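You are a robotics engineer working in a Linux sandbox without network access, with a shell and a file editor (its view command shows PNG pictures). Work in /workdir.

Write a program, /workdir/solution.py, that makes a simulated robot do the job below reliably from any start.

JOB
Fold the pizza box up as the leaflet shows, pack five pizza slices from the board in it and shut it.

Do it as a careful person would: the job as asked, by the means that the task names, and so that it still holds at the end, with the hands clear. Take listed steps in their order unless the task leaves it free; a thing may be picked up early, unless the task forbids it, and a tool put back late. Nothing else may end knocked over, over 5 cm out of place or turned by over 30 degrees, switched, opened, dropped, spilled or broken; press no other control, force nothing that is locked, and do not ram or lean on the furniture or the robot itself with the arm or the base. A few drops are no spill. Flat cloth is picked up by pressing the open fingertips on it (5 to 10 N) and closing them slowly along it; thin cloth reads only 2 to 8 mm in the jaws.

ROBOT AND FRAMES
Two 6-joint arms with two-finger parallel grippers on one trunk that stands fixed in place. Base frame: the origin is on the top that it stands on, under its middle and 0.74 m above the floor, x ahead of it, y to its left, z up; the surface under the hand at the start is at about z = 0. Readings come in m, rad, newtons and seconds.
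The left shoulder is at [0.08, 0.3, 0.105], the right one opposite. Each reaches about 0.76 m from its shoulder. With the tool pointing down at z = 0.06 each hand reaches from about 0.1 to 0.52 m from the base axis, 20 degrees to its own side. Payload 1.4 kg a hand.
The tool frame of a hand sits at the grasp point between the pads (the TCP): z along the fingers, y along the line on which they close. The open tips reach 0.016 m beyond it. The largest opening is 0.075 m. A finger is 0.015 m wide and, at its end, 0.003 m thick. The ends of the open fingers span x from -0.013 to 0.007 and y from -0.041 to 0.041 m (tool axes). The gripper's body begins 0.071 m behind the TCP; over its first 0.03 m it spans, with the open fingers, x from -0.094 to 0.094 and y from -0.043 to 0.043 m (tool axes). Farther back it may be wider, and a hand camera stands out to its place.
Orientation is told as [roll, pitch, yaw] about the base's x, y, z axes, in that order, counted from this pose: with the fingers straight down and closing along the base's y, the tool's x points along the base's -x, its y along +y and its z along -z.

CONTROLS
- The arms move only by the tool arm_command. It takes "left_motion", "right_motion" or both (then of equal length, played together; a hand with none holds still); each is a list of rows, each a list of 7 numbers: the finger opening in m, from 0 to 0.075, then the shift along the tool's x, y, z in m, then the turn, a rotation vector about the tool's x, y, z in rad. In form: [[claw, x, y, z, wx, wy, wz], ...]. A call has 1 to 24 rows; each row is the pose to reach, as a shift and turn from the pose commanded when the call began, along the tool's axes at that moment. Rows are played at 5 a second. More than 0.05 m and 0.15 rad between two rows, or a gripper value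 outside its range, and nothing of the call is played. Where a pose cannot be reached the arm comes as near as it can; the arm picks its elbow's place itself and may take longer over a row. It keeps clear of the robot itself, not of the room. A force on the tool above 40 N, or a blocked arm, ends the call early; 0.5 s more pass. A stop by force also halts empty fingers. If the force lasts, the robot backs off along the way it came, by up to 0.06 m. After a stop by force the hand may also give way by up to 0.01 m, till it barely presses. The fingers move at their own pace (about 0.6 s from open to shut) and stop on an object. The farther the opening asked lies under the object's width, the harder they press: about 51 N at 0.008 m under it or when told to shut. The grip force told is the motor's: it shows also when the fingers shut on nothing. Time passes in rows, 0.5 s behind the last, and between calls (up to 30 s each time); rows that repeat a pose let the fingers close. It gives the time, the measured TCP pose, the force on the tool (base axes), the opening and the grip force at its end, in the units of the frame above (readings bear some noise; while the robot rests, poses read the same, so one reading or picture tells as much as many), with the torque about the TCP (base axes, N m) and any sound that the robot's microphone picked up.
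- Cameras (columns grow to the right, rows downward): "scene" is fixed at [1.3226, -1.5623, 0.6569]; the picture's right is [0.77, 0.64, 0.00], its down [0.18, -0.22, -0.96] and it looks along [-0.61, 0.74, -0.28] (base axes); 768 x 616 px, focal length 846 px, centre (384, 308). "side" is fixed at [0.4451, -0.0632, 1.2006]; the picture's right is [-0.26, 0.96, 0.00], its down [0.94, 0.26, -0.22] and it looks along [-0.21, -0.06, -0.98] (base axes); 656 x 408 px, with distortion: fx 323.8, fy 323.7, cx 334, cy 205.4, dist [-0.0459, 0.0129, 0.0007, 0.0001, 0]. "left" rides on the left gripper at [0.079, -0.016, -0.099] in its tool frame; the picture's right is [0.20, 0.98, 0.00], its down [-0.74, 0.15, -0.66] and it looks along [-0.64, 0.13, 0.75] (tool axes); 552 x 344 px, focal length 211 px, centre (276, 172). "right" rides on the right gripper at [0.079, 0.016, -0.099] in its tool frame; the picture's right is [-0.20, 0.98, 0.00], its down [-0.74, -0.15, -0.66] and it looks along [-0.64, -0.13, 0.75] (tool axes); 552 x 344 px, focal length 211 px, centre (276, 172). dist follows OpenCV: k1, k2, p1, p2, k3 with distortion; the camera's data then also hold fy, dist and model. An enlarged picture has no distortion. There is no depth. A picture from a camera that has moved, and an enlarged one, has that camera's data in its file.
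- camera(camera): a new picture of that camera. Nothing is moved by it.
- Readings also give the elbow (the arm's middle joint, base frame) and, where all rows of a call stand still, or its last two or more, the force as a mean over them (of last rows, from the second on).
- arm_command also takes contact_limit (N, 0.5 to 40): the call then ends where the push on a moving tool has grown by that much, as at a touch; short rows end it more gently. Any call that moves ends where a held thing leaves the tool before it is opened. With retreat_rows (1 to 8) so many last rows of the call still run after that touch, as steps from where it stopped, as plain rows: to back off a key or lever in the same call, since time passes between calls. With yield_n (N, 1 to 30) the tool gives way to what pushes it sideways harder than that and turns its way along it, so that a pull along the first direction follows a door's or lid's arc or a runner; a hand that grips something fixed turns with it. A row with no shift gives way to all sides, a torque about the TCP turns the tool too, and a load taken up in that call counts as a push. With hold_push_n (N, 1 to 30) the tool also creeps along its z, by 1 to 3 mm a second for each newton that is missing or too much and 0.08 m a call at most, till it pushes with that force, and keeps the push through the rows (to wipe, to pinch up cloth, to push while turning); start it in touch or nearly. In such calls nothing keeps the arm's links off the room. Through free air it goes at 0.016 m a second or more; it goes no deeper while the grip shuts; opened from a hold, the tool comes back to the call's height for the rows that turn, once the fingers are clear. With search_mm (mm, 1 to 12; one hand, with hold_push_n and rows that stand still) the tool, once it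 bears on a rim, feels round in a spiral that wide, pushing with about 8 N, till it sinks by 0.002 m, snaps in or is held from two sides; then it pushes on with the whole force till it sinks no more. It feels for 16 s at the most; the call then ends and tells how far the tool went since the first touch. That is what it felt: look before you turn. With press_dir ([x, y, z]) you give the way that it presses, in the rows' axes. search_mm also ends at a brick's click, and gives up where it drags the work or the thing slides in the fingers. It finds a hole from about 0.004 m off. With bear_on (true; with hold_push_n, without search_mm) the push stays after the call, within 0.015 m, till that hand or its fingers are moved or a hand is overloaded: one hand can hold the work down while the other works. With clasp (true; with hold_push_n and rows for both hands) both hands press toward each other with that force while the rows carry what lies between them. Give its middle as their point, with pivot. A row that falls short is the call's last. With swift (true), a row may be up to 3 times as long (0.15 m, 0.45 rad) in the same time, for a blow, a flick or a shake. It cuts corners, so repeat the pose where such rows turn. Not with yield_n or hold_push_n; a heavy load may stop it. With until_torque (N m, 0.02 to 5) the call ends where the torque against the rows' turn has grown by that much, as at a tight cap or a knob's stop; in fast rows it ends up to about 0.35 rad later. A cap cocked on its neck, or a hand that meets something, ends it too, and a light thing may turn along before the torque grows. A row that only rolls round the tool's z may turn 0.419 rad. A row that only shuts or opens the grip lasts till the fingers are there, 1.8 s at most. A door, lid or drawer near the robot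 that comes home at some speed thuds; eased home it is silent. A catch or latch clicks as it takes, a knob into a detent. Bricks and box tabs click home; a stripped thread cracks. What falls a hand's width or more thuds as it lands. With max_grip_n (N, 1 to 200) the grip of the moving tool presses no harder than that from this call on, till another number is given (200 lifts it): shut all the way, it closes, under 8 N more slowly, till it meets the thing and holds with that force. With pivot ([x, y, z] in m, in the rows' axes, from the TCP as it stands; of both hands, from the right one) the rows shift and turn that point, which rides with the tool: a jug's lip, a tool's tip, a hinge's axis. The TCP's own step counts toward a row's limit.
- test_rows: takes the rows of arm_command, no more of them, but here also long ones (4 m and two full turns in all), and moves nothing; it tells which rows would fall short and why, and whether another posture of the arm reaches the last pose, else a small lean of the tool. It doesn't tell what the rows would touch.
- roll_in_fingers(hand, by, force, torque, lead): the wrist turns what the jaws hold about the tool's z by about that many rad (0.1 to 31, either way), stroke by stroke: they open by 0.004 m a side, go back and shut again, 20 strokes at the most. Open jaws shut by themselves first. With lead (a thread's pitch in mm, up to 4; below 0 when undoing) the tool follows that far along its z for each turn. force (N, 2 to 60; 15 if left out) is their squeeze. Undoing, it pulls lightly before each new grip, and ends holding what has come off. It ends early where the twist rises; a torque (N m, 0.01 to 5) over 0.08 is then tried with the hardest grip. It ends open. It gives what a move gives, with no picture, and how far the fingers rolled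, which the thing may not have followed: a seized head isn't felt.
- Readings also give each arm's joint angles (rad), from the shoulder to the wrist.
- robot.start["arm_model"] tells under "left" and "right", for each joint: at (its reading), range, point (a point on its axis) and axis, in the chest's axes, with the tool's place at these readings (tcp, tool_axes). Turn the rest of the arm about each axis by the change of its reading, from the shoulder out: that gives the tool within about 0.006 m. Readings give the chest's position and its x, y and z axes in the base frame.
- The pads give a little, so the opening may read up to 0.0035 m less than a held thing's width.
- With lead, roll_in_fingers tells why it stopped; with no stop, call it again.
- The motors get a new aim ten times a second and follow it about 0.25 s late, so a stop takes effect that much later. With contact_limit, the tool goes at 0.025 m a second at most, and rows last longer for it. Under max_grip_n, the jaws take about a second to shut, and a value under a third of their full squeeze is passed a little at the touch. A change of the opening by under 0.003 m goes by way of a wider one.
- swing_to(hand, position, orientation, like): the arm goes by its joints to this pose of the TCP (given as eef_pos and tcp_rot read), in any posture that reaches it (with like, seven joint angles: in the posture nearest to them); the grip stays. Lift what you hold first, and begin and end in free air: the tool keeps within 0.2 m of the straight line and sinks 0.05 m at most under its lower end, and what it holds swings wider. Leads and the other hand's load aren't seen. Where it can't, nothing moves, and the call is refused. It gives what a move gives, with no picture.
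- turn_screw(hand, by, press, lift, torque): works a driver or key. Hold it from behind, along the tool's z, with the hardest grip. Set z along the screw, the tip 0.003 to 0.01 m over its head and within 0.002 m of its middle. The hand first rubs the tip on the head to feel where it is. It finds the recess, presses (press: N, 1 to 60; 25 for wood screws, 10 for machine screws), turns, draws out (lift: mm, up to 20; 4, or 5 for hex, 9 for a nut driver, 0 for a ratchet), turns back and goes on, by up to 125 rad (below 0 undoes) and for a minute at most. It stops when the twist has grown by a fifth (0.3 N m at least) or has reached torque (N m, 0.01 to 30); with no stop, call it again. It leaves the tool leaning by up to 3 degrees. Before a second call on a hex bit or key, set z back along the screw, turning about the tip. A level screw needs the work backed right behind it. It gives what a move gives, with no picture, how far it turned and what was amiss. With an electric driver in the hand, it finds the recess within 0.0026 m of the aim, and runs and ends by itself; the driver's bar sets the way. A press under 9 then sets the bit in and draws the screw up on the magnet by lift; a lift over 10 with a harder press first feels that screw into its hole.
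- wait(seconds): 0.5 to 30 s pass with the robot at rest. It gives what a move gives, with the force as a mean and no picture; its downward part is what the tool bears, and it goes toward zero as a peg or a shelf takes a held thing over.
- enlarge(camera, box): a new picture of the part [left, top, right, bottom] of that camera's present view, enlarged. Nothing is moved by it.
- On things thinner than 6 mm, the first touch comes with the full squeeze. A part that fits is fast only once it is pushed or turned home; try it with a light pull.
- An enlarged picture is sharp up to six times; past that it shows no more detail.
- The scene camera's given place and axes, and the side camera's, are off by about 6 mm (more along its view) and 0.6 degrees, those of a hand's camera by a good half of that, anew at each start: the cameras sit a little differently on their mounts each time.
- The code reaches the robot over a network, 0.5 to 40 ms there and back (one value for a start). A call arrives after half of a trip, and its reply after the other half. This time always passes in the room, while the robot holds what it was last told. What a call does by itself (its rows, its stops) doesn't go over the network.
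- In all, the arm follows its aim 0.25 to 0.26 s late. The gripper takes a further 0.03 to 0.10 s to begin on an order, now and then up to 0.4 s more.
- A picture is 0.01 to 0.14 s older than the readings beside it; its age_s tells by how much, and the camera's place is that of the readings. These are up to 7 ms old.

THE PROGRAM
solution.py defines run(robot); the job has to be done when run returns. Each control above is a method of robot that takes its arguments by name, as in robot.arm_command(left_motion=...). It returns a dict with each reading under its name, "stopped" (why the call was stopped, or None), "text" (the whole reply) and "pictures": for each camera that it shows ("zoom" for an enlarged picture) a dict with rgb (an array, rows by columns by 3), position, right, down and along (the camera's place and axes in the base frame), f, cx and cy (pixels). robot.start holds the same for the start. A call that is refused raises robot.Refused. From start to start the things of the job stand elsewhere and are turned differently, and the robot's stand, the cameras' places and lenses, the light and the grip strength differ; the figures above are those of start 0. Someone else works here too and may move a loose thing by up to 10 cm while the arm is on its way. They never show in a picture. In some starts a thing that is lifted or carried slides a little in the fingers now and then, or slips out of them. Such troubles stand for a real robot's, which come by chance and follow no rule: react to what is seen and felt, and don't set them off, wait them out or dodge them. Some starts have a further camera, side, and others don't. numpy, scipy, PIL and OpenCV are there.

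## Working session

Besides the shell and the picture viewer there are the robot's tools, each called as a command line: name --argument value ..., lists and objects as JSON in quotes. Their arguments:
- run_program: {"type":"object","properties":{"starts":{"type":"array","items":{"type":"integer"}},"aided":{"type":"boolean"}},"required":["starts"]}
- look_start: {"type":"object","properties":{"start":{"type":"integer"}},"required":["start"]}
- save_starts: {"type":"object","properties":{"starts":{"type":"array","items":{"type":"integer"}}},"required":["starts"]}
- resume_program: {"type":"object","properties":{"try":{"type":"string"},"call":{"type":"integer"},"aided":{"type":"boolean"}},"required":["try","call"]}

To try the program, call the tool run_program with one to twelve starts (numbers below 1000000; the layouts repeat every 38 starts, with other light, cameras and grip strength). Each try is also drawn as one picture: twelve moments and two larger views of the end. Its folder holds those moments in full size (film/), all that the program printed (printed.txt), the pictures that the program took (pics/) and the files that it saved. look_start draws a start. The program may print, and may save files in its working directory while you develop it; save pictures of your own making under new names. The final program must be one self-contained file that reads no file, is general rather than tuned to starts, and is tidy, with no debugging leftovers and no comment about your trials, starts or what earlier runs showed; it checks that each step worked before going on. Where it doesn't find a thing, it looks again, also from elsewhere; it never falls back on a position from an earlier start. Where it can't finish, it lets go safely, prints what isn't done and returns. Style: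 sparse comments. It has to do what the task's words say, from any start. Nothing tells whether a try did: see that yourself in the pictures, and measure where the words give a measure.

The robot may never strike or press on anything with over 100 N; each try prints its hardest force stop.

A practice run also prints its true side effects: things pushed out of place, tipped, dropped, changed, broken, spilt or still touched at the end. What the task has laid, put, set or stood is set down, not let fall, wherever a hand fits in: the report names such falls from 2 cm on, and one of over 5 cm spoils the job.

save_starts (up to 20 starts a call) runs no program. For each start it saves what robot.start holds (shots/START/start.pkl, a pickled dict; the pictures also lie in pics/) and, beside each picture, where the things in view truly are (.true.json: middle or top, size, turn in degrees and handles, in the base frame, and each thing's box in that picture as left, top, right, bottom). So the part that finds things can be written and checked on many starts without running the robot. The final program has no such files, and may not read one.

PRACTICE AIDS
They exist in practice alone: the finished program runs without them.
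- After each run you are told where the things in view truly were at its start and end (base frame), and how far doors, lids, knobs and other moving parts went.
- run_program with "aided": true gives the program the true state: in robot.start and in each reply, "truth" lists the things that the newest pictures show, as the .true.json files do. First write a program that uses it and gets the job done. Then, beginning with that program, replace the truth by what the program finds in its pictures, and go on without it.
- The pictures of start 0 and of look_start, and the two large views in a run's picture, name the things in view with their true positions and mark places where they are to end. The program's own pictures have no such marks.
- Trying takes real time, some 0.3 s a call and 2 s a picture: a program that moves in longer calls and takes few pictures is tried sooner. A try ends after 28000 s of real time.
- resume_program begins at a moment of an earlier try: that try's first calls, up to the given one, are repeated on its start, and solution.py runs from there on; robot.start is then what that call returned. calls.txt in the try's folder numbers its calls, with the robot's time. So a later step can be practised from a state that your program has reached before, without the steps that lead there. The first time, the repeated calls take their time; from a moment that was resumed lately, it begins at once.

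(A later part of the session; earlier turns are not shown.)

```bash
cd /workdir; cat src/ops.py src/jobs.py
```

```text
# The ways to work the card, all in the box's frame. Angles are in degrees here.
WIDTH = {'side': 0.0492, 'wing': 0.0411, 'flap': 0.0413, 'inner': 0.0537}
PLACES = {'side': (0, -0.04, 0.04), 'wing': (-0.215, -0.235, -0.195), 'flap': (0, -0.04, 0.04, -0.08, 0.08),
          'inner': (0, -0.035, 0.035)}


def kind(name):
    return name.rstrip('+-')


def sign(name):
    return -1 if name[-1] == '-' else 1


def frames_at(angles):
    return panel_frames({name: rad(a) for name, a in angles.items()})


def span(a, b, step):
    return np.linspace(a, b, 2 + int(abs(b - a) / step))


def toward(angle):
    return vec(math.cos(rad(angle)), 0, math.sin(rad(angle)))


def behind(edge, spot, normal):
    """Where a fingertip has to be to bear on a panel at the spot, or with its pad on the panel's edge."""
    return spot - max(0, (spot - edge) @ normal) * normal


class Move:
    """Steps played in one go. With feel, a touch-down; with alone, the other hand lets go first. It leaves these angles."""

    def __init__(self, *steps, feel=None, alone=False, leaves=None, **options):
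        self.steps, self.feel, self.alone, self.leaves, self.options = steps, feel, alone, leaves or {}, options


class Way:
    """One way to do a job: its moves, what speaks against it, the spots that need the table under them, and the card's sweep."""

    def __init__(self, *moves, cost=0.0, ground=(), sweep=()):
        self.moves, self.cost, self.ground, self.sweep = moves, cost, np.reshape(ground, (-1, 3)), np.reshape(sweep, (-1, 4))
        self.steps = [s for m in moves for s in m.steps]
        self.Ts = np.array([s.T for s in self.steps])
        self.spans = np.array([s.span for s in self.steps])
        self.held = sum(len(m.steps) for m in itertools.takewhile(lambda m: not m.alone, moves))


class Crease:
    """A place on a crease that lies on the table, with one fingertip inside of it and one outside."""

    def __init__(self, name, s, flip):
        panel = PANELS['rim' if name == 'inner' else name]
        self.along, self.out = panel['axis'], np.cross(Z, panel['axis'])
        self.point = panel['point'] * (1, 1, 0) + s * np.abs(self.along)
        self.width, self.flip = WIDTH[kind(name)], flip

    def step(self, inside, roll, width, jaw=None, press=0, lift=0.0, push=0):
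        anchor = self.point - inside * self.out + (THICK + lift) * Z
        R = turn(self.along, rad(roll)) @ axes(-Z, self.flip * self.out)
        return Step(tip_pose(anchor, R, -self.flip * width / 2), width if jaw is None else jaw, -press * Z - push * self.out, anchor, width)

    def across(self, inside, roll, bite):
        s = min(0.99, (inside * math.sin(rad(roll)) + bite) / self.width)
        return inside * math.cos(rad(roll)) + self.width * math.sqrt(1 - s * s)


def lever(name, s, flip, rest, top=48):
    """One fingertip pins the card inside the crease; the other squeezes the panel's edge and rolls it up."""
    c = Crease(name, s, flip)
    bite = 0.0 if rest < 6 else c.width * math.sin(rad(rest))
    inside = min(OPT.get('inside', 0.028), 0.067 - c.width * math.cos(rad(rest)))
    first = 0 if bite else -3
    push, slow = OPT.get('push', 6), OPT.get('slow', 8) * (not bite)

    def rolled(roll, press, push=0):
        return c.step(inside, roll, c.across(inside, roll, bite), 0, press, 0.003 * math.sin(rad(max(0, roll))), push)

    last = c.across(inside, top, bite)
    return Way(Move(c.step(inside, first, OPEN, lift=0.02 + bite)),
               Move(c.step(inside, first, OPEN), feel=(0, -flip * OPEN / 2, TIP)),
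               Move(rolled(first, 8, push / 2), pace=0.003, rest=2, max_grip_n=7),
               Move(*[rolled(first + k, 20, push) for k in range(slow + 1)],
                    *[rolled(r, 22 - r / 6, push * (1 - r / top)) for r in np.linspace(first + slow, top, 8)[1:]],
                    max_grip_n=OPT.get('grip', 12), rest=1),
               Move(c.step(inside, top, last, OPEN, 3), c.step(inside, top - 10, OPEN, lift=0.004), c.step(inside, 15, OPEN, lift=0.01),
                    c.step(0.01, 0, OPEN, lift=0.06)),
               ground=[c.point - inside * c.out, c.point + c.width * c.out])


def press_over(name, s, flip, rest, top, roll):
    """One fingertip pins the card; the other presses a raised panel nearly flat, so that it springs back to upright."""
    c = Crease(name, s, flip)
    inside = min(c.width - 0.006, 0.067 - c.width * math.cos(rad(rest)))
    most = min(top, roll + deg(math.acos((0.004 - inside * math.cos(rad(roll))) / c.width)))
    bite = c.width * math.sin(rad(rest))
    first, last = c.across(inside, roll, bite), inside * math.sin(rad(most)) / math.sin(rad(most - roll)) + 0.001

    def at(r, width, press):
        return c.step(inside, r, width, press=press, lift=0.003 * math.sin(rad(r)))

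    return Way(Move(c.step(inside, 0, OPEN, lift=0.02 + bite)),
               Move(c.step(inside, 0, OPEN), feel=(0, -flip * OPEN / 2, TIP)),
               Move(at(0, c.across(inside, 0, bite), 12), *[at(r, c.across(inside, r, bite), 18 - r / 8) for r in span(0, roll, 7)[1:]],
                    *[at(roll, w, 12) for w in span(first, last, 0.005)[1:]], max_grip_n=OPT.get('crush', 25), rest=10),
               Move(*[at(roll * (1 - k), last + k * (0.066 - last), 6) for k in np.linspace(0, 1, 10)[1:]],
                    c.step(inside - 0.008, 0, OPEN, lift=0.005), c.step(inside - 0.008, 0, OPEN, lift=c.width + 0.012)),
               cost=(top - most) / 12 + roll / 100, ground=[c.point - inside * c.out])


def turn_ear(name, flip, angles, first, top):
    """Pinches an ear from above and turns it in about its crease."""
    side, end = PANELS[name]['parent'], np.sign(PANELS[name]['point'][0])

    def at(s, e, jaw=0, lift=0.0, facing=None):
        F = frames_at({side: s, name: e})[name]
        G = frames_at({side: 87, name: e if facing is None else facing})[name]
        tip = apply(F, (end * 0.112, sign(name) * 0.154, THICK / 2)) + lift * Z
        return Step(tip_pose(tip, axes(-sign(name) * G[:3, 1], flip * G[:3, 2])), jaw)

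    rest = max(first, min(top, 0.59 * top - 1))
    return Way(Move(at(angles[side], angles[name], 0.044, 0.034, first)),
               Move(at(angles[side], angles[name], 0.044, 0, first), rest=1),
               Move(at(87, first), rest=2, max_grip_n=40),
               Move(*[at(87, e) for e in span(first, top, 8)[1:]], rest=5),
               Move(*[at(87, e) for e in span(top, rest, 8)[1:]], at(87, rest, 0.04), at(87, rest, 0.04, 0.034)),
               cost=(first - angles[name]) / 40 + (150 - top) / 30)


def wall_spot(front, curl, reach, s):
    """A spot on the outside of the inner wall."""
    return apply(frames_at({'front': front, 'rim': 0.6 * curl, 'inner': 0.4 * curl})['inner'], (0.1348 + reach, s, 0))


def raise_front(s, flip, front, curl, tilt):
    """The shut fingers scoop the inner wall's edge up, then slide down onto the front wall and push it upright."""
    R = axes(toward(270 - tilt), flip * toward(-tilt))

    def step(tip, push=0, up=0):
        return Step(tip_pose(tip, R, -flip * 0.003), 0, -push * X + up * Z)

    def face(f):
        return vec(0.079, s, THICK / 2) + THICK / 2 * toward(f - 90) + 0.037 * toward(f)

    edge = wall_spot(front, curl, 0.047, s)
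    start = vec(edge[0] + 0.014, s, 0.006 * math.sin(rad(tilt)))
    under = start - 0.017 * X + 0.001 * Z - edge
    scoop = OPT.get('scoop', 7)
    arc = [step(wall_spot(front + k * (35 - front), curl + k * max(0, 35 - curl), 0.047, s) + under, scoop, 4 * (1 - k))
           for k in np.linspace(0, 1, 9)]
    return Way(Move(step(start + 0.04 * toward(90 - tilt) + 0.02 * Z)),
               Move(step(start), feel=(0, flip * 0.003, TIP)),
               Move(step(start + 0.001 * Z), *arc, pace=0.01),
               Move(*[step(face(f), 9 + f / 25) for f in span(50, 91, 8)], pace=0.012, rest=10),
               Move(*[step(face(f), (f - 45) / 5) for f in span(91, 45, 12)[1:]], step(face(45) + 0.025 * X),
                    step(face(45) + 0.045 * X + 0.06 * Z), pace=0.02),
               cost=(30 - tilt) / 30, ground=[vec(0.07, s, 0), start])


def lock_front(s, flip, front, curl, tilt):
    """The leading fingertip rides the inner wall over and down; the other backs the front wall. Then they pinch both."""
    def step(tip, tilt, width, push=0, press=0, jaw=None):
        R = axes(toward(270 - tilt), flip * toward(-tilt))
        return Step(tip_pose(tip, R, -flip * width / 2), width if jaw is None else jaw, -push * X - press * Z, tip, width)

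    def pinching(c):
        tip = wall_spot(90, c, np.interp(c, (125, 180), (reach, 0.036)), s)
        lean = min(tilt, deg(math.atan2(tip[2] - 0.014, 0.0805 - tip[0]))) * np.interp(c, (110, 175), (1, 0))
        return step(tip, lean, (0.0805 - tip[0]) / math.cos(rad(lean)), np.interp(c, (80, 120), (shove, OPT.get('back', 7))), 7)

    wide, reach, shove = 0.056, OPT.get('reach', 0.03), OPT.get('shove', 10)
    level = min(0.04 + wide * math.sin(rad(tilt)), wall_spot(front, curl, reach, s)[2] + 0.002)
    start = vec(wall_spot(front, curl, 0.02, s)[0] + 0.028, s, level)
    home = wall_spot(90, 180, 0.036, s)
    return Way(Move(step(start + 0.04 * toward(90 - tilt), tilt, wide)),
               Move(step(start, tilt, wide), rest=1),
               Move(step(start - 0.025 * X, tilt, wide, 3), step(vec(0.052, s, level), tilt, wide, shove, 6), pace=0.008, rest=1, max_grip_n=200),
               Move(*map(pinching, span(max(78, curl + 20), 105, 7)), pace=0.005, rest=1),
               Move(*map(pinching, span(105, 135, 7)[1:]), rest=1),
               Move(*map(pinching, span(135, 168, 7)[1:]), step(home, 0, 0.01, OPT.get('back', 7), 4, 0), rest=5),
               Move(step(home, 0, 0.01, jaw=0), *[step(home - 0.012 * X + z * Z, 0, 0.034) for z in (0, 0, 0, 0.055)]),
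               cost=(30 - tilt) / 15, ground=[vec(0.07, s, 0)])


def lid_angles(total):
    back = min(0.88 * total, 87)
    return {'back': back, 'lid': total - back}


@functools.cache
def lid_sweep(top):
    points = []
    for total in span(0, top, 10):
        frames = frames_at({**lid_angles(total), 'flap': 75, 'wing+': 85, 'wing-': 85})
        points += [apply(frames[n], np.insert(MARK_XY[MARK_PANEL == NAMES.index(n)][::4], 2, 0, 1)) for n in ('lid', 'flap', 'wing+', 'wing-')]
    return np.insert(np.vstack(points), 3, 0.008, 1)


def raise_lid(wing, flip, first, top, pitches):
    """Pinches a wing lightly, so that it can turn in the fingers, and raises the back wall and the lid by it."""
    def at(total, jaw=0, back=0.0):
        pin = apply(frames_at({**lid_angles(total), wing: 88})[wing], (-0.213, sign(wing) * 0.15, THICK / 2))
        up = toward(90 - np.interp(total, (0, top), pitches))
        return Step(tip_pose(pin + (back - 0.009) * up, axes(-up, flip * Y)), jaw)

    rest = max(first, 0.5 * (top - 25))
    return Way(Move(at(first, 0.04, 0.04)),
               Move(at(first, 0.04), rest=1),
               Move(at(first), rest=3, max_grip_n=15),
               Move(*map(at, span(first, top, 6)[1:]), rest=10, leaves=lid_angles(top)),
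               Move(*map(at, span(top, rest, 8)[1:]), at(rest, 0.036), at(rest, 0.036), at(rest, 0.036, 0.05), leaves=lid_angles(rest)),
               cost=(85 - top) / 25 + abs(pitches[0]) / 100, sweep=lid_sweep(top))


def shut_lid(s, flip, first, tilts, lean):
    """The rear finger swings the lid over; the front finger steers the flap in behind the front wall."""
    def lid_spot(total, reach):
        return apply(frames_at(lid_angles(total))['lid'], (-0.1282 - reach, s, 0))

    def step(rear, tilt, width=OPEN, force=(0, 0, 0)):
        R = turn(X, -flip * rad(lean)) @ turn(Y, -rad(tilt)) @ axes(-Z, flip * X)
        return Step(tip_pose(rear, R, -flip * width / 2), width, force, rear)

    def pushing(total, force=2, off=0.0):
        tilt = np.interp(total, (40, 100, 150), (tilts[0], tilts[1], 0))
        rear = behind(lid_spot(total, 0.1495), lid_spot(total, np.interp(total, (60, 95), (0.123, 0.1))), toward(tilt))
        rear -= np.interp(total, (0, 60), (0.012, 0)) * Z
        return step(rear + max(0, 0.004 - rear[2]) * Z - off * X, tilt, force=force * toward(90 - total))

    def steering(total, front, height):
        rear = lid_spot(total, 0.1)
        d = vec(front, s, height) - rear
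        return step(rear, deg(math.atan2(d[2], d[0])), np.linalg.norm(d), (-2, 0, -2))

    near, top = pushing(first, 0, 0.02), lid_spot(181, 0.1)
    return Way(Move(Step(shifted(near.T, -0.05 * near.T[:3, 2]), OPEN)),
               Move(near, rest=1),
               Move(*map(pushing, span(first, 118, 6)), pace=0.02, leaves=lid_angles(118)),
               Move(*map(pushing, span(118, 155, 6)[1:]), pace=0.015, alone=True),
               Move(steering(157, 0.085, 0.07), steering(159, 0.072, 0.066), steering(160, 0.061, 0.066), pace=0.005, rest=2),
               Move(steering(165, 0.061, 0.061), steering(169, 0.064, 0.059), pace=0.004, rest=1),
               Move(step(lid_spot(170, 0.1), 0, force=-3 * Z), step(top, 0, force=-8 * Z), pace=0.004, rest=OPT.get('stay', 25)),
               Move(step(top + 0.012 * Z, 0), pace=0.003, rest=2),
               Move(step(top + 0.05 * Z, 0), leaves=lid_angles(180)),
               cost=abs(lean) / 40 + abs(s) * 10 + (25 - tilts[0]) / 40, sweep=lid_sweep(118))

OPT = {}


BASE_SPOTS = [(u, v) for u in (-0.045, 0, 0.04) for v in (-0.07, 0, 0.07)]
BACK_SPOTS = [(-0.105, v) for v in (-0.06, 0, 0.06)]
FLAT_SPOTS = BASE_SPOTS + [(u, v) for u in (-0.18, -0.105, 0.105, 0.155) for v in (-0.06, 0, 0.06)]


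def crease_ways(make, name, *options):
    return lambda: [make(name, s, flip, *args) for s in PLACES[kind(name)] for flip in (1, -1) for args in options]


def ear_ways(name, angles, tops):
    now = angles[name]
    return lambda: [turn_ear(name, flip, angles, now + ahead, top) for flip in (1, -1) for ahead in (0, 20) for top in tops
                    if 0.59 * (top - 15) > now + 8]


def front_ways(make, *args):
    return lambda: [make(s, flip, *args, tilt) for s in PLACES['inner'] for flip in (1, -1) for tilt in (30, 20)]


def lid_ways(now):
    return lambda: [raise_lid(wing, flip, now, top, pitches) for wing in ('wing+', 'wing-') for flip, top, pitches in (
        (1, 85, (0, 45)), (1, 85, (20, 45)), (1, 65, (0, 25)), (1, 65, (-15, 25)), (1, 65, (20, 25)), (-1, 65, (0, 50)), (-1, 65, (20, 50)))]


def shut_ways(now):
    return lambda: [shut_lid(s, flip, now, tilts, lean) for s in (0, 0.05, -0.05) for flip in (1, -1) for tilts in ((25, 25), (25, 0), (12, 0))
                    for lean in (0, 25)]


def coming_jobs(angles):
    """What is left to do, in the leaflet's order, with the angles that each job is expected to meet."""
    a, jobs = dict(angles), []

    def add(name, rank, make, busy, hold=None, **after):
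        jobs.append(Job(name, rank, a, after, make, busy, hold))
        a.update(after)

    def raise_panel(name, rank, busy, enough, top):
        if a[name] < 27:
            add(('pry', name), rank, crease_ways(lever, name, (a[name],)), busy, **{name: 38})
        if a[name] < enough:
            add(('press', name), rank, crease_ways(press_over, name, *[(a[name], top, roll) for roll in (32, 40, 48)]), busy, **{name: enough + 5})

    if a['front'] < 80 or a['rim'] + a['inner'] < 165:
        wall = ['front', 'rim', 'inner', 'ear+', 'ear-']
        for s in '+-':
            if max(a['ear' + s], a['heel' + s]) < 25:
                raise_panel('side' + s, 0, [n + s for n in ('side', 'ear', 'heel')], *OPT.get('side', (85, 160)))
        for name in ('ear+', 'ear-', 'heel+', 'heel-'):
            busy = [n + name[-1] for n in ('side', kind(name))]
            if a[name] < 25:
                add(('turn', name), 1, ear_ways(name, dict(a), (145, 125, 95, 70)), busy, FLAT_SPOTS, **{name: 35})
            if a[name] < 58:
                add(('finish', name), 1, ear_ways(name, dict(a), (145, 125)), busy, FLAT_SPOTS, **{name: 68})
        if a['front'] < 30:
            if a['front'] < 5 and a['rim'] + a['inner'] < OPT.get('curl', 9):
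                add(('pry', 'inner'), 2, crease_ways(lever, 'inner', (a['rim'] + a['inner'],)), wall[:3], rim=15)
            add(('raise', 'front'), 3, front_ways(raise_front, a['front'], a['rim'] + a['inner']), wall, BASE_SPOTS, front=48, rim=30)
        add(('lock', 'front'), 3, front_ways(lock_front, a['front'], a['rim'] + a['inner']), wall, BASE_SPOTS + BACK_SPOTS,
            **dict.fromkeys(wall + ['side+', 'side-'], 90))
    if a['lid'] < 30:
        for name in ('wing+', 'wing-'):
            raise_panel(name, 4, [name], *OPT.get('wing', (80, 155)))
        raise_panel('flap', 4, ['flap'], *OPT.get('flap', (70, 140)))
    top = ['back', 'lid', 'flap', 'wing+', 'wing-']
    if a['back'] + a['lid'] < 12:
        add(('raise', 'lid'), 5, lid_ways(a['back'] + a['lid']), top, BASE_SPOTS, back=25)
    if a['back'] + a['lid'] < 172:
        add(('shut', 'lid'), 7, shut_ways(a['back'] + a['lid']), top + ['front', 'rim', 'inner'], 'wall', back=90, lid=90)
    return jobs


def ready_jobs(jobs):
    first = {}
    for job in jobs:
        if job.rank == jobs[0].rank:
            first.setdefault(job.name[1], job)
    return list(first.values())
```

```bash
cd /workdir; cat src/rig.py src/site.py src/space.py
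```

```text
STIFFNESS = vec(200, 220, 220, 12, 11, 10)
OPEN = 0.075


class Snag(Exception):
    """A move that did not go as planned."""


def other(hand):
    return HANDS[1 - HANDS.index(hand)]


def tip_pose(point, R, side=0.0):
    """The tool pose that puts the fingertips' middle (or the spot `side` along the tool's y) at the point."""
    return pose(point - R @ vec(0, side, TIP), R)


class Step:
    """One aim of a hand: true tool pose, opening asked, a force to exert at a point, and the opening expected."""

    def __init__(self, T, jaw, force=(0, 0, 0), at=None, span=None):
        self.T, self.jaw, self.span = T, jaw, jaw if span is None else span
        at = apply(T, (0, 0, TIP)) if at is None else at
        self.wrench = np.r_[force, np.cross(at - T[:3, 3], force)]

    def placed(self, frame):
        out = Step(frame @ self.T, self.jaw, span=self.span)
        out.wrench = (self.wrench.reshape(2, 3) @ frame[:3, :3].T).ravel()
        return out


class Rig:
    """Moves the hands in true coordinates, allowing for the arms' errors and softness."""

    def __init__(self, robot):
        self.robot, self.now = robot, robot.start
        self.lenses = {name: View(name, picture, None) for name, picture in robot.start['pictures'].items()}
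        self.world = World(robot.start)
        self.command, self.aim, self.synced = {}, {}, {}
        for hand in HANDS:
            self.rebase(hand, min(OPEN, self.now[hand + '_width']))

    def call(self, name, **args):
        reply = getattr(self.robot, name)(**args)
        if 'left_eef_pos' in reply:
            self.now = reply
        return reply

    def tool(self, hand):
        return self.world.tool(hand, self.now)

    def width(self, hand):
        return self.now[hand + '_width']

    def posture(self, hand, T=None):
        return self.world.chain[hand].joints([self.aim[hand].T if T is None else T])[0][0]

    def balls(self, hand):
        return arm_balls(self.world.chain[hand], self.posture(hand), self.width(hand))

    def rebase(self, hand, jaw):
        self.command[hand], self.aim[hand], self.synced[hand] = read_pose(self.now, hand), Step(self.tool(hand), jaw), False

    def motor_poses(self, hand, steps):
        chain = self.world.chain[hand]
        out = []
        for step, q in zip(steps, self.world.motor_joints(hand, [s.T for s in steps])):
            if step.wrench.any():
                q = q + chain.jacobian(q).T @ step.wrench / STIFFNESS
            out.append(chain.forward(np.clip(q, chain.range[:, 0] + 0.03, chain.range[:, 1] - 0.03)))
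        return out

    def between(self, hand, steps, pace, twist):
        """Fills in rows between the steps, so that none is longer than pace (m) and twist (rad)."""
        out, a = [], self.aim[hand]
        for b in steps:
            jaw = a.jaw if abs(b.jaw - a.jaw) < 0.0032 and b.jaw > 0 else b.jaw
            d, angle = gap(a.T, b.T)
            n = max(1, math.ceil(max(d / pace, angle / twist, np.abs(b.wrench - a.wrench)[:3].max() / 5) - 0.01))
            for s in np.arange(1, n + 1) / n:
                out.append(Step(blend(a.T, b.T, s), jaw))
                out[-1].wrench = a.wrench + s * (b.wrench - a.wrench)
            a = out[-1]
        return out

    def move(self, hand, *steps, pace=0.03, twist=0.145, rest=0, **options):
        rows = self.between(hand, steps, pace, twist)
        rows += rows[-1:] * rest
        aims, last = [], self.command[hand]
        for row, T in zip(rows, self.motor_poses(hand, rows)):
            d, angle = gap(last, T)
            n = max(1, math.ceil(max(d / 0.049, angle / 0.149)))
            aims += [(blend(last, T, k / n), row) for k in range(1, n + 1)]
            last = T
        for k in range(0, len(aims), 24):
            part = aims[k:k + 24]
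            shifts = [inv(self.command[hand]) @ T for T, _ in part]
            motion = [[float(np.clip(row.jaw, 0, OPEN)), *D[:3, 3].tolist(), *rotvec(D[:3, :3]).tolist()]
                      for D, (_, row) in zip(shifts, part)]
            reply = self.call('arm_command', **{hand + '_motion': motion}, **options)
            self.command[hand], self.aim[hand] = part[-1]
            if reply['stopped'] or any('out of reach' in key for key in reply):
                for h in HANDS if reply['stopped'] else [hand]:
                    self.rebase(h, self.aim[h].jaw)
                raise Snag(reply['stopped'] or 'out of reach')

    def swing(self, hand, T):
        M = self.motor_poses(hand, [Step(T, 0)])[0]
        like = np.insert(self.posture(hand, M), 2, 0).tolist()
        orientation = Rotation.from_matrix(M[:3, :3] @ DOWN).as_euler('xyz').tolist()
        try:
            reply = self.call('swing_to', hand=hand, position=M[:3, 3].tolist(), orientation=orientation, like=like)
        except self.robot.Refused:
            return
        if reply['stopped']:
            self.rebase(hand, self.aim[hand].jaw)
            raise Snag(reply['stopped'])
        self.command[hand], self.aim[hand], self.synced[hand] = M, Step(T, self.aim[hand].jaw), True

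    def feel(self, hand, step, spot, height, stay=0):
        """Touches down with this spot of the tool on something of known height. Gives the error that remains."""
        self.move(hand, Step(shifted(step.T, 0.006 * Z), step.jaw), rest=1)
        free = self.now[hand + '_force'][2]
        for dz in np.arange(0, -0.022, -0.003):
            self.move(hand, Step(shifted(step.T, dz * Z), step.jaw, -7 * Z), pace=0.004, rest=1)
            push = self.now[hand + '_force'][2] - free
            if push > 3.5:
                break
        else:
            raise Snag('nothing under the finger')
        height -= 0.00015 * push
        self.world.felt(hand, self.now, spot, height, 0.0007)
        here = self.tool(hand)
        self.aim[hand] = Step(here, step.jaw, -7 * Z)
        for force in (10, 14, 18, 22):
            if self.now[hand + '_force'][2] - free < stay:
                self.move(hand, Step(here, step.jaw, -force * Z), rest=1)
        return apply(here, spot)[2] - height

    def view(self, camera, around=None, half=0.3):
        if around is None:
            return View(camera, self.call('camera', camera=camera)['pictures'][camera], self.now)
        whole = self.lenses[camera]
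        centre, depth = whole.project(self.world.eye(whole), np.asarray(around, float))
        size = np.minimum(whole.size, whole.size / whole.size[0] * 2 * half * whole.f / depth)
        corner = np.clip(centre - size / 2, 0, whole.size - size)
        box = [int(a) for a in (*corner, *(corner + size))]
        return View(camera, self.call('enlarge', camera=camera, box=box)['pictures']['zoom'], self.now)


BOARD = vec(0.1175, 0.15, 0.012)
FEET = [(flat_pose(0.06, y, 0), vec(0.042, 0.102, 0.05)) for y in (0.3, -0.3)] + [(np.eye(4), vec(0.055, 0.055, 0.07))]
SLICE = vec(0.021, 0.0525, 0.02)


def outside(frame, half, xy):
    """The distance of points from a rectangle on the table; below zero inside it."""
    d = np.abs((xy[..., :2] - frame[:2, 3]) @ frame[:2, :2]) - half[:2]
    return np.linalg.norm(np.maximum(d, 0), axis=-1) + np.minimum(d.max(-1), 0)


class Site:
    """The table and what stands on it besides the box."""

    def __init__(self, table, half, board, slices):
        self.table, self.half, self.board, self.slices = table, half, board, slices

    def slabs(self):
        return [(self.board, BOARD * (-1, -1, 0), BOARD)] + [(T, SLICE * (-1, -1, 0), SLICE) for T in self.slices] + [
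            (foot, half * (-1, -1, 0), half) for foot, half in FEET[:2]]

    def support(self, xy):
        return -outside(self.table, self.half, xy)

    def room(self, xy, height):
        """The free distance around points of the card that are at this height."""
        free = outside(self.board, BOARD, xy) if height < 0.05 else np.ones(len(xy))
        behind = xy[:, 0] - 0.08 + np.maximum(0, 0.42 - np.abs(xy[:, 1]))
        free = np.minimum(free, behind)
        if height > 0.0045:
            for foot, half in FEET:
                free = np.minimum(free, outside(foot, half, xy))
        return free


# The gripper as balls (x, y, z, radius in tool axes): one closed finger, and the body.
FINGER_BALLS = np.array([(x, y, z, r) for xs, y, z, r in [
    ((1,), 1.5, 12, 4), ((2, -12), 3, 2, 5), ((2, -11, -24), 4, -10, 5.5), ((0, -18, -37), 7, -24, 8), ((-3, -28, -55), 10, -38, 11),
    ((-5, -42, -80), 12, -50, 12)] for x in xs]) / 1000
BODY_BALLS = np.array([(x, y, -65, 12) for x in (-83, -57, -31, -4) for y in (-36, -12, 12, 36)]
                      + [(-53, 0, z, 44) for z in (-110, -150, -190)] + [(x, 0, -110, 27) for x in (10, 42, 74)]) / 1000
FINGERS = 2 * len(FINGER_BALLS)
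HAND_BALLS = np.vstack([FINGER_BALLS, FINGER_BALLS * (1, -1, 1, 1), BODY_BALLS])
SPREAD = np.outer(np.sign(HAND_BALLS[:, 1]) * (np.arange(len(HAND_BALLS)) < FINGERS), (0, 0.5, 0, 0))


def carried(Ts, balls):
    centres = apply(Ts, balls[..., :3])
    return np.concatenate([centres, np.broadcast_to(balls[..., 3:], centres.shape[:-1] + (1,))], -1)


def string_of_balls(capsules, counts, extra=0.0):
    return np.concatenate([np.concatenate([a + (b - a) * s, np.full(a.shape[:-1] + (1,), r + extra)], -1)[..., None, :]
                           for (a, b, r), n in zip(capsules, counts) for s in np.linspace(0, 1, n)], -2)


def hand_balls(Ts, jaw):
    return carried(Ts, HAND_BALLS + np.asarray(jaw)[..., None, None] * SPREAD)


def arm_balls(chain, qs, jaw):
    """Fingers, gripper body and arm, for a stack of postures."""
    return np.concatenate([hand_balls(chain.forward(qs), jaw), string_of_balls(arm_capsules(chain, qs)[2:], (6, 2, 5, 2, 2), 0.006)], -2)


class Space:
    """Things to keep clear of: slabs (frame, low corner, high corner) and balls."""

    def __init__(self, slabs=(), balls=None):
        self.slabs = list(slabs)
        balls = np.zeros((0, 4)) if balls is None else balls.reshape(-1, 4)
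        self.trees = [(r, spatial.cKDTree(balls[balls[:, 3] == r, :3])) for r in np.unique(balls[:, 3])]

    def clearance(self, balls):
        """The free distance around each ball."""
        centre = balls[..., :3]
        free = np.ones(centre.shape[:-1])
        for T, low, high in self.slabs:
            p = (centre - T[:3, 3]) @ T[:3, :3]
            free = np.minimum(free, np.linalg.norm(np.maximum(np.maximum(low - p, p - high), 0), axis=-1))
        for r, tree in self.trees:
            free = np.minimum(free, tree.query(centre, distance_upper_bound=r + 0.12)[0] - r)
        return free - balls[..., 3]


TABLE_SLAB = (np.eye(4), vec(-2, -2, -1), vec(2, 2, 0))
POST_BALLS = string_of_balls(POST, (2, 16))


def card_slabs(box, folds, without=()):
    return [(box @ T, vec(*PANELS[name]['outline'].min(0), 0), vec(*PANELS[name]['outline'].max(0), THICK))
            for name, T in panel_frames(folds).items() if name not in without]


def lying(folds):
    return [name for name, T in panel_frames(folds).items() if apply(T, np.insert(PANELS[name]['outline'], 2, 0, 1))[:, 2].max() < 0.008]


def joint_path(postures, step=0.07):
    out = [postures[0][None]]
    for a, b in zip(postures, postures[1:]):
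        out.append(np.linspace(a, b, 1 + max(1, math.ceil(np.abs(b - a).max() / step)))[1:])
    return np.vstack(out)


def free_path(chain, space, qa, qb, jaw, load=None):
    """Postures that lead from qa to qb through free air, or None."""
    low, high = chain.range[:, 0] + 0.1, chain.range[:, 1] - 0.1

    def free(qs):
        balls = arm_balls(chain, qs, jaw)
        return space.clearance(balls if load is None else np.concatenate([balls, carried(chain.forward(qs), load)], -2))

    def room(qs):
        return chain.joints(chain.forward(qs))[1].min()

    def raised(q, by):
        up = chain.joints([shifted(chain.forward(q), by * Z)])[0][0]
        return np.clip(np.r_[up[:5], q[5]], low, high)

    def routes():
        rng = np.random.default_rng(1)
        yield []
        for top in (0.08, 0.11, 0.15, 0.2, 0.26):
            yield [raised(q, max(0.0, top - chain.forward(q)[2, 3])) for q in (qa, qb)]
        for k in range(100):
            middle = np.clip((qa + qb) / 2 + rng.normal(size=6) * (0.2 + k / 100), low, high)
            yield [raised(qa, rng.uniform(0, 0.12)), raised(middle, rng.uniform(0, 0.2)), raised(qb, rng.uniform(0, 0.12))]

    ends, least = free(np.array([qa, qb])) - 0.003, min(0.07, room(np.array([qa, qb])) - 0.02)
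    for margin in (0.015, 0.006):
        for route in routes():
            qs = joint_path([qa, *route, qb])
            gone = np.r_[0, np.cumsum(np.abs(np.diff(qs, axis=0)).max(1))][:, None]
            need = np.minimum(margin, np.minimum(ends[0] + margin * gone, ends[1] + margin * (gone[-1] - gone)))
            if room(qs) >= least and (free(qs) >= need).all():
                return [qa, *route, qb]
```

```bash
cd /workdir; cat src/plan.py src/e18.py src/dbg.py
```

```text
CELL = 0.015
PRESSES = [(turn(Y, -rad(lean)) @ turn(X, rad(side)) @ turn(Z, rad(roll)) @ DOWN, math.hypot(lean, side) / 60 + abs(roll) / 500)
           for lean, side in ((0, 0), (12, 0), (24, 0), (34, 0), (0, 25), (0, -25), (20, 25), (20, -25)) for roll in (0, 50, -50, 95, -95)]
AROUND = np.stack(np.meshgrid(*[np.arange(-0.9, 0.9, CELL)] * 2, indexing='ij'), -1)


def lookup(raster, corner, cell, xy):
    i = np.clip(np.round((xy - corner) / cell).astype(int), 0, np.array(raster.shape) - 1)
    return raster[i[..., 0], i[..., 1]]


def stand_map(chain, paths):
    """For each place of an arm's foot in the box's frame: how far it is inside the region whence one of the paths is in reach."""
    feet = AROUND.reshape(-1, 2)
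    good = np.zeros(len(feet), bool)
    for Ts in paths:
        left = np.nonzero(~good & (np.linalg.norm(feet - Ts[0, :2, 3], axis=1) < 0.7))[0]
        for T in Ts[np.unique(np.linspace(0, len(Ts) - 1, 12).astype(int))]:
            d = T[:2, 3] - feet[left]
            ahead = np.zeros((len(left), 4, 4))
            c, s = (d / (np.linalg.norm(d, axis=1, keepdims=True) + 1e-9)).T[..., None]
            ahead[:, 0], ahead[:, 1], ahead[:, 2] = c * T[0] + s * T[1], c * T[1] - s * T[0], T[2]
            ahead[:, :2, 3] = chain.base + np.outer(np.linalg.norm(d, axis=1), (1, 0))
            left = left[chain.joints(ahead)[1] > 0.1]
        good[left] = True
    good = good.reshape(AROUND.shape[:2])
    return (ndimage.distance_transform_edt(good) - 0.5) * CELL


class Job:
    """One step of the work: the ways to do it, the panels that the hand is meant to touch, and how the box is held."""

    def __init__(self, name, rank, angles, after, make, busy=(), hold=None):
        self.name, self.rank, self.angles, self.after = name, rank, dict(angles), after
        self.make, self.busy, self.hold = make, busy, hold
        self.folds = {n: rad(a) for n, a in angles.items()}

    def ways(self):
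        card = Space(card_slabs(np.eye(4), self.folds, [*self.busy, *lying(self.folds)]))
        ways = []
        for way in self.make():
            free = card.clearance(hand_balls(way.Ts, way.spans)).min()
            way.cost += 100 * max(0, 0.008 - free)
            if free > -0.002:
                ways.append(way)
        return ways


def wall_grips(angles, leans=(0,)):
    """Pinches from above on the walls that stand: pose at rest, pose upright, and cost."""
    out = []
    for name, places in (('side+', PLACES['side']), ('side-', PLACES['side']), ('front', (0, -0.07, 0.07))):
        if angles[name] > (85 if name == 'front' else 40):
            along = PANELS[name]['axis']
            across = np.cross(Z, along)
            for s, flip, lean in itertools.product(places, (1, -1), leans):
                foot = PANELS[name]['point'] + s * np.abs(along) - 0.003 * across * (name == 'front')
                R = turn(across, rad(lean)) @ axes(-Z, flip * across)
                tips = [foot + turn(along, rad(a)) @ across * 0.027 for a in (angles[name], 90)]
                out.append((*[tip_pose(tip, R) for tip in tips], abs(lean) / 40 + abs(s)))
    return out


class Hands(Rig):
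    """Chooses hands and postures for the jobs, and keeps the arms clear of things and of each other."""

    def __init__(self, robot):
        super().__init__(robot)
        self.site = None
        self.holding = None
        self.maps = {}

    def space(self, hand):
        w = self.world
        return Space([TABLE_SLAB] + card_slabs(w.box(), w.folds()) + self.site.slabs(), np.vstack([POST_BALLS, self.balls(other(hand))]))

    def route(self, hand, step, load=None):
        jaw = max(step.span, self.width(hand))
        return free_path(self.world.chain[hand], self.space(hand), self.posture(hand), self.posture(hand, step.T), jaw, load)

    def travel(self, hand, step, load=None):
        chain = self.world.chain[hand]
        if not self.synced[hand]:
            self.swing(hand, self.aim[hand].T)
        route = self.route(hand, step, load)
        if route is None:
            raise Snag('no free path')
        steps = [Step(T, step.jaw) for T in chain.forward(joint_path(route, 0.13))[1:]]
        self.move(hand, *steps, pace=0.045, **({} if load is not None else {'max_grip_n': 200}))

    def sweep(self, hand, way, box):
        """The balls of the arm along this way and the room that it has, if it is in reach and clear of things."""
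        q, room = self.world.reach(hand, box @ way.Ts)
        if room.min() > 0.05 and (self.site.support(apply(box, way.ground)) > 0.008).all():
            balls = arm_balls(self.world.chain[hand], q, way.spans)
            if Space(self.site.slabs(), POST_BALLS).clearance(balls).min() > 0.003:
                return balls, room.min()

    def holds(self, hand, job, box):
        """The poses in which this hand could hold the box: approach, hold and cost."""
        if job.hold == 'wall':
            return [(box @ rest, box @ up, cost) for rest, up, cost in wall_grips(job.angles, (0, 20, -20, 35, -35))]
        out = []
        for spot in job.hold:
            p = apply(box, (*spot, THICK))
            d = p[:2] - self.world.chain[hand].base
            if self.site.support(p) > 0.015 and np.linalg.norm(d) < 0.62:
                facing = turn(Z, math.atan2(d[1], d[0]))
                for R, cost in PRESSES:
                    T = tip_pose(p, facing @ R)
                    out.append((T, T, cost + 0.3 * (abs(spot[0]) > 0.079)))
        return out

    def find_hold(self, hand, job, box, avoid):
        """The best hold for this hand that keeps out of the other one's way: cost, approach and hold."""
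        avoid = Space(balls=avoid)
        if self.holding == hand and job.hold != 'wall' and box is self.here and avoid.clearance(self.balls(hand)).min() > 0.015:
            spot = apply(inv(box) @ self.aim[hand].T, (0, 0, TIP))[:2]
            if np.linalg.norm(np.array(job.hold) - spot, axis=1).min() < 0.02:
                return -0.5, None, None
        holds = self.holds(hand, job, box)
        if not holds:
            return None
        near, Ts, cost = (np.array(a) for a in zip(*holds))
        q, room = self.world.reach(hand, Ts)
        ok = np.nonzero((room > 0.1) & (self.world.reach(hand, pose(0.045 * Z) @ near)[1] > 0.03))[0]
        if not len(ok):
            return None
        balls = arm_balls(self.world.chain[hand], q[ok], 0.0)
        free = Space(card_slabs(box, job.folds, lying(job.folds)) + self.site.slabs(), POST_BALLS).clearance(balls)
        free = free[:, FINGERS * (job.hold == 'wall'):].min(1)
        apart = avoid.clearance(balls).min(1)
        cost = cost[ok] + 40 * np.maximum(0, 0.02 - free) + 30 * np.maximum(0, 0.035 - apart) + 100 * (np.minimum(free, apart) < 0.005)
        i = np.argmin(cost)
        return (cost[i], near[ok[i]], Ts[ok[i]]) if cost[i] < 50 else None

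    def choose(self, jobs, box=None):
        """The best job, hand, way and hold with the box at this place, or None."""
        self.here = self.world.box()
        box = self.here if box is None else box
        options = [(way.cost + 4 * max(0, 0.25 - found[1]) + 0.3 * (hand == self.holding), job, hand, way, found[0])
                   for job in jobs for way in job.ways for hand in HANDS for found in [self.sweep(hand, way, box)] if found]
        best = None
        for cost, job, hand, way, balls in sorted(options, key=lambda o: o[0])[:14]:
            if best and cost - 0.5 > best[0]:
                break
            busy = np.vstack([balls[:way.held].reshape(-1, 4), carried(box, way.sweep)])
            hold = self.find_hold(other(hand), job, box, busy) if job.hold else (0, None, None)
            if hold and (not best or cost + hold[0] < best[0]):
                best = (cost + hold[0], job, hand, way, balls, hold[1:])
        return best and best[1:]

    def let_go(self):
        if self.holding:
            hand, self.holding = self.holding, None
            T, jaw = self.aim[hand].T, 0.0 if self.aim[hand].wrench.any() else 0.035
            self.move(hand, *[Step(T, jaw)] * 3, Step(shifted(T, 0.045 * Z), jaw))

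    def make_room(self, hand, balls):
        """Takes this hand out of the way of the balls, if it is in it."""
        avoid, chain = Space(balls=balls), self.world.chain[hand]
        if avoid.clearance(self.balls(hand)).min() > 0.03:
            return
        outward = 1 if hand == 'left' else -1
        Ts = np.array([pose(np.r_[chain.base, 0.135] + r * turn(Z, a)[:, 0], turn(Z, a) @ DOWN)
                       for a in outward * np.radians([-40, -20, 0, 20, 40, 60]) for r in (0.2, 0.28, 0.35)])
        q = chain.joints(Ts)[0]
        parked = arm_balls(chain, q, 0.03)
        free = np.minimum(avoid.clearance(parked), self.space(hand).clearance(parked) + 0.02).min(1)
        for best in np.argsort(0.005 * np.abs(q - self.posture(hand)).sum(1) - np.minimum(free, 0.06))[:5]:
            if self.route(hand, Step(Ts[best], self.aim[hand].jaw)):
                return self.travel(hand, Step(Ts[best], self.aim[hand].jaw))

    def take_hold(self, hand, near, T, pinch):
        jaw = 0.045 if pinch else 0.0
        above = Step(shifted(near, 0.04 * Z), jaw)
        self.make_room(other(hand), arm_balls(self.world.chain[hand], self.world.reach(hand, [above.T, T])[0], jaw))
        self.travel(hand, above)
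        self.holding = hand
        if pinch:
            self.move(hand, Step(near, jaw), Step(T, 0), rest=3, max_grip_n=40)
        else:
            self.feel(hand, Step(T, 0), (0, 0, TIP), THICK, 11)

    def perform(self, job, hand, way, balls, hold):
        if not job.hold or hold[0] is not None:
            self.let_go()
            if job.hold:
                self.take_hold(other(hand), *hold, job.hold == 'wall')
            else:
                self.make_room(other(hand), balls)
        box = self.world.box()
        self.travel(hand, way.steps[0].placed(box))
        for move in way.moves[1:]:
            if move.alone:
                self.let_go()
                self.make_room(other(hand), np.vstack([balls.reshape(-1, 4), carried(box, lid_sweep(180))]))
            self.play(hand, move, box)
            for name, angle in move.leaves.items():
                self.world.assume(self.world.index(name), rad(angle), 0.1)

    def play(self, hand, move, box):
        steps = [s.placed(box) for s in move.steps]
        if move.feel is None:
            self.move(hand, *steps, **move.options)
        else:
            height = apply(steps[0].T, move.feel)[2]
            box[2, 3] += self.feel(hand, steps[0], move.feel, THICK if height > 0.002 else 0.0)

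    def margins(self, key, paths, places):
        """For each hand, how far the box could be off from each place (x, y, heading) with one of the paths in reach."""
        if key not in self.maps:
            self.maps[key] = stand_map(self.world.chain['left'], paths())
        return np.array([lookup(self.maps[key], AROUND[0, 0], CELL, seen_from(places, self.world.chain[h].base)) for h in HANDS])

    def job_margin(self, job, places):
        work = self.margins(job.name, lambda: [way.Ts for way in job.ways], places)
        if job.hold == 'wall':
            work = np.minimum(work, self.margins('wall', lambda: [T[None] for _, T, _ in wall_grips(job.angles, (0, 20, -20))], places)[::-1])
        elif job.hold:
            d = np.array([np.linalg.norm(seen_from(places, self.world.chain[h].base)[:, None] - job.hold, axis=2) for h in HANDS])
            work = np.minimum(work, np.minimum(0.55 - d, d - 0.17).max(2)[::-1])
        ground = job.ways[0].ground[:, :2] if job.ways else []
        return np.min([work.max(0)] + [self.site.support(spread(places, p)) for p in ground], 0)

    def footing(self, places, folds):
        """How clear of other things and of the table's edge the box is at each place."""
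        points = np.vstack([apply(T, np.insert(MARK_XY[MARK_PANEL == i][::4], 2, 0, 1)) for i, T in enumerate(panel_frames(folds).values())])
        free = self.site.support(places[:, :2]) - 0.07
        for p in points[np.argsort(-np.linalg.norm(points[:, :2], axis=1))]:
            rows = np.nonzero(free > -0.03)[0]
            free[rows] = np.minimum(free[rows], self.site.room(spread(places[rows], p[:2]), p[2]))
        return free

    def relocate(self, jobs, ready):
        """Drags the box by one of its walls to where the most of the coming jobs can be done."""
        w = self.world
        x, y, heading = w.x[:3]
        grid = np.stack(np.meshgrid(x + 0.02 * np.arange(-int((x - 0.08) / 0.02), (0.6 - x) / 0.02),
                                    y + 0.02 * np.arange(-int((y + 0.6) / 0.02), (0.6 - y) / 0.02),
                                    heading + np.radians(np.arange(0, 360, 10)), indexing='ij'), -1)
        places = grid.reshape(-1, 3)
        origin = np.argmin(np.abs(places - w.x[:3]).sum(1))
        free = self.footing(places, w.folds())
        least = min(0.012, free[origin] - 0.004)
        nodes = np.nonzero(free >= least)[0]
        places, free, origin = places[nodes], free[nodes], np.searchsorted(nodes, origin)
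        grips = [g for g in wall_grips(ready[0].angles) if g[2] < 0.01]
        if not grips:
            raise Snag('no wall to drag the box by')
        usable = np.vstack([self.margins(up.round(2).tobytes(), lambda: [np.array([up, shifted(up, 0.045 * Z)])], places)
                            for _, up, _ in grips]) > 0
        effort, before = csgraph.dijkstra(drag_graph(grid.shape[:3], nodes, free, usable), directed=False, indices=origin, return_predecessors=True)
        margin = np.array([self.job_margin(job, places) for job in jobs])
        score, chain = np.zeros(len(places)), np.ones(len(places), bool)
        for rank in sorted({job.rank for job in jobs}):
            group = margin[[job.rank == rank for job in jobs]]
            score += chain * ((group > 0.012) * (1 + 10 * np.minimum(group, 0.045))).sum(0)
            chain &= (group > 0.012).all(0)
        first = margin[[job in ready for job in jobs]].max(0)
        score += 30 * np.minimum(first, 0.03) + 25 * np.minimum(free, 0.04) - effort[:len(places)] / 25
        score[first <= 0] = -np.inf
        score[origin] = -np.inf
        for _ in range(30):
            goal = np.argmax(score)
            if score[goal] == -np.inf:
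                break
            if self.choose(ready, flat_pose(*places[goal])):
                route = [goal]
                while route[-1] != origin:
                    route.append(before[route[-1]])
                layer, index = np.divmod(route[::-1], len(places))
                end = 1 + np.argmax(layer[1:] != layer[1])
                grip, hand = divmod(layer[1] - 1, 2)
                return self.drag(HANDS[hand], grips[grip], places[index[1:end]], least)
            score[np.linalg.norm((places - places[goal]) * (1, 1, 0.15), axis=1) < 0.03] = -np.inf
        raise Snag('no place for the box')

    def drag(self, hand, grip, places, least):
        near, up, _ = grip
        places = np.column_stack([places[:, :2], np.unwrap(places[:, 2])])

        def line(a, b):
            return np.linspace(a, b, 2 + int(np.linalg.norm((b - a) * (1, 1, 0.2)) / 0.02))

        route, i = [], 0
        while i < len(places) - 1:
            for j in range(len(places) - 1, i, -1):
                part = line(places[i], places[j])
                reach = self.world.reach(hand, [flat_pose(*p) @ up for p in part])[1]
                if reach.min() > 0.08 and self.footing(part, self.world.folds()).min() >= least:
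                    break
            route, i = route + [flat_pose(*p) for p in part[1:]], j
        self.let_go()
        Ts = [box @ up for box in route]
        self.make_room(other(hand), arm_balls(self.world.chain[hand], self.world.reach(hand, Ts)[0], 0.0))
        box = self.world.box()
        self.take_hold(hand, box @ near, box @ up, True)
        self.move(hand, *[Step(T, 0) for T in Ts], pace=0.02, twist=0.1, rest=1)
        self.world.put_box(route[-1])
        self.let_go()
        return hand


def seen_from(places, point):
    d = (complex(*point) - (places[:, 0] + 1j * places[:, 1])) * np.exp(-1j * places[:, 2])
    return np.column_stack([d.real, d.imag])


def spread(places, point):
    d = complex(*point) * np.exp(1j * places[:, 2])
    return places[:, :2] + np.column_stack([d.real, d.imag])


def drag_graph(shape, nodes, free, usable):
    """Layer 0 holds the places with the box let go; each further layer the places with one grip on it."""
    n = len(nodes)
    number = np.full(shape, -1)
    number.ravel()[nodes] = np.arange(n)
    number = np.pad(np.pad(number, ((1, 1), (1, 1), (0, 0)), constant_values=-1), ((0, 0), (0, 0), (1, 1)), 'wrap')
    at = np.array(np.unravel_index(nodes, shape)) + 1
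    toll = 1 + 60 * np.maximum(0, 0.025 - free)
    edges = []
    for layer, ok in enumerate(usable, 1):
        a = np.nonzero(ok)[0]
        edges.append((a, layer * n + a, np.full(len(a), 6.0)))
        for step in list(itertools.product((-1, 0, 1), repeat=3))[:13]:
            b = number[tuple(at[:, a] + np.array(step)[:, None])]
            both = (b >= 0) & ok[b]
            edges.append((layer * n + a[both], layer * n + b[both], 0.25 * np.linalg.norm(step) * (toll[a[both]] + toll[b[both]])))
    a, b, cost = (np.concatenate(e) for e in zip(*edges))
    return sparse.csr_matrix((cost, (a, b)), shape=(n * (len(usable) + 1),) * 2)


def run(robot):
    note(robot.start)
    variant('e19b', [dict(), dict(curl=18, flap=(55, 115), shove=7, back=5), dict(side=(87, 165), flap=(82, 160), wing=(86, 165), shove=13),
                     dict(curl=5, scoop=10, reach=0.025, wing=(70, 140)), dict(curl=18, crush=35, flap=(55, 115), wing=(86, 165))])
    g = Hands(robot)
    w = g.world
    g.site = true_site()
    w.put_box(true_box())
    try:
        calibrate0(g, 'right', [((0.05, -0.1, 0.09), 0, (10, 0)), ((0.08, 0.0, 0.08), 80, (10, 0)), ((0.0, -0.1, 0.08), -80, (0, 20)),
                                ((0.1, 0.1, 0.08), 0, (25, 0))])
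        calibrate0(g, 'left', [((0.0, 0.1, 0.09), 0, (10, 0)), ((0.05, 0.08, 0.08), 80, (25, 0)), ((-0.05, 0.1, 0.08), -80, (10, 20)),
                               ((0.05, 0.0, 0.08), 0, (35, 0))])
        SNAP.update(['lock', 'shut', 'raise'])
        work(g, None, 45)
    finally:
        dump(g)


def draw(w, view, name):
    im = view.rgb.copy()
    if view.hidden is not None:
        im[..., 1] = np.where(view.hidden > 0, np.minimum(255, im[..., 1].astype(int) + 25), im[..., 1])
    m = w.marks(view)
    for p, c in zip(m['uv'], m['cut']):
        cv2.circle(im, (int(round(p[0] * 4)), int(round(p[1] * 4))), 4, (0, 0, 255) if c else (255, 0, 0), -1, shift=2)
    cv2.imwrite(name, im[..., ::-1])
```

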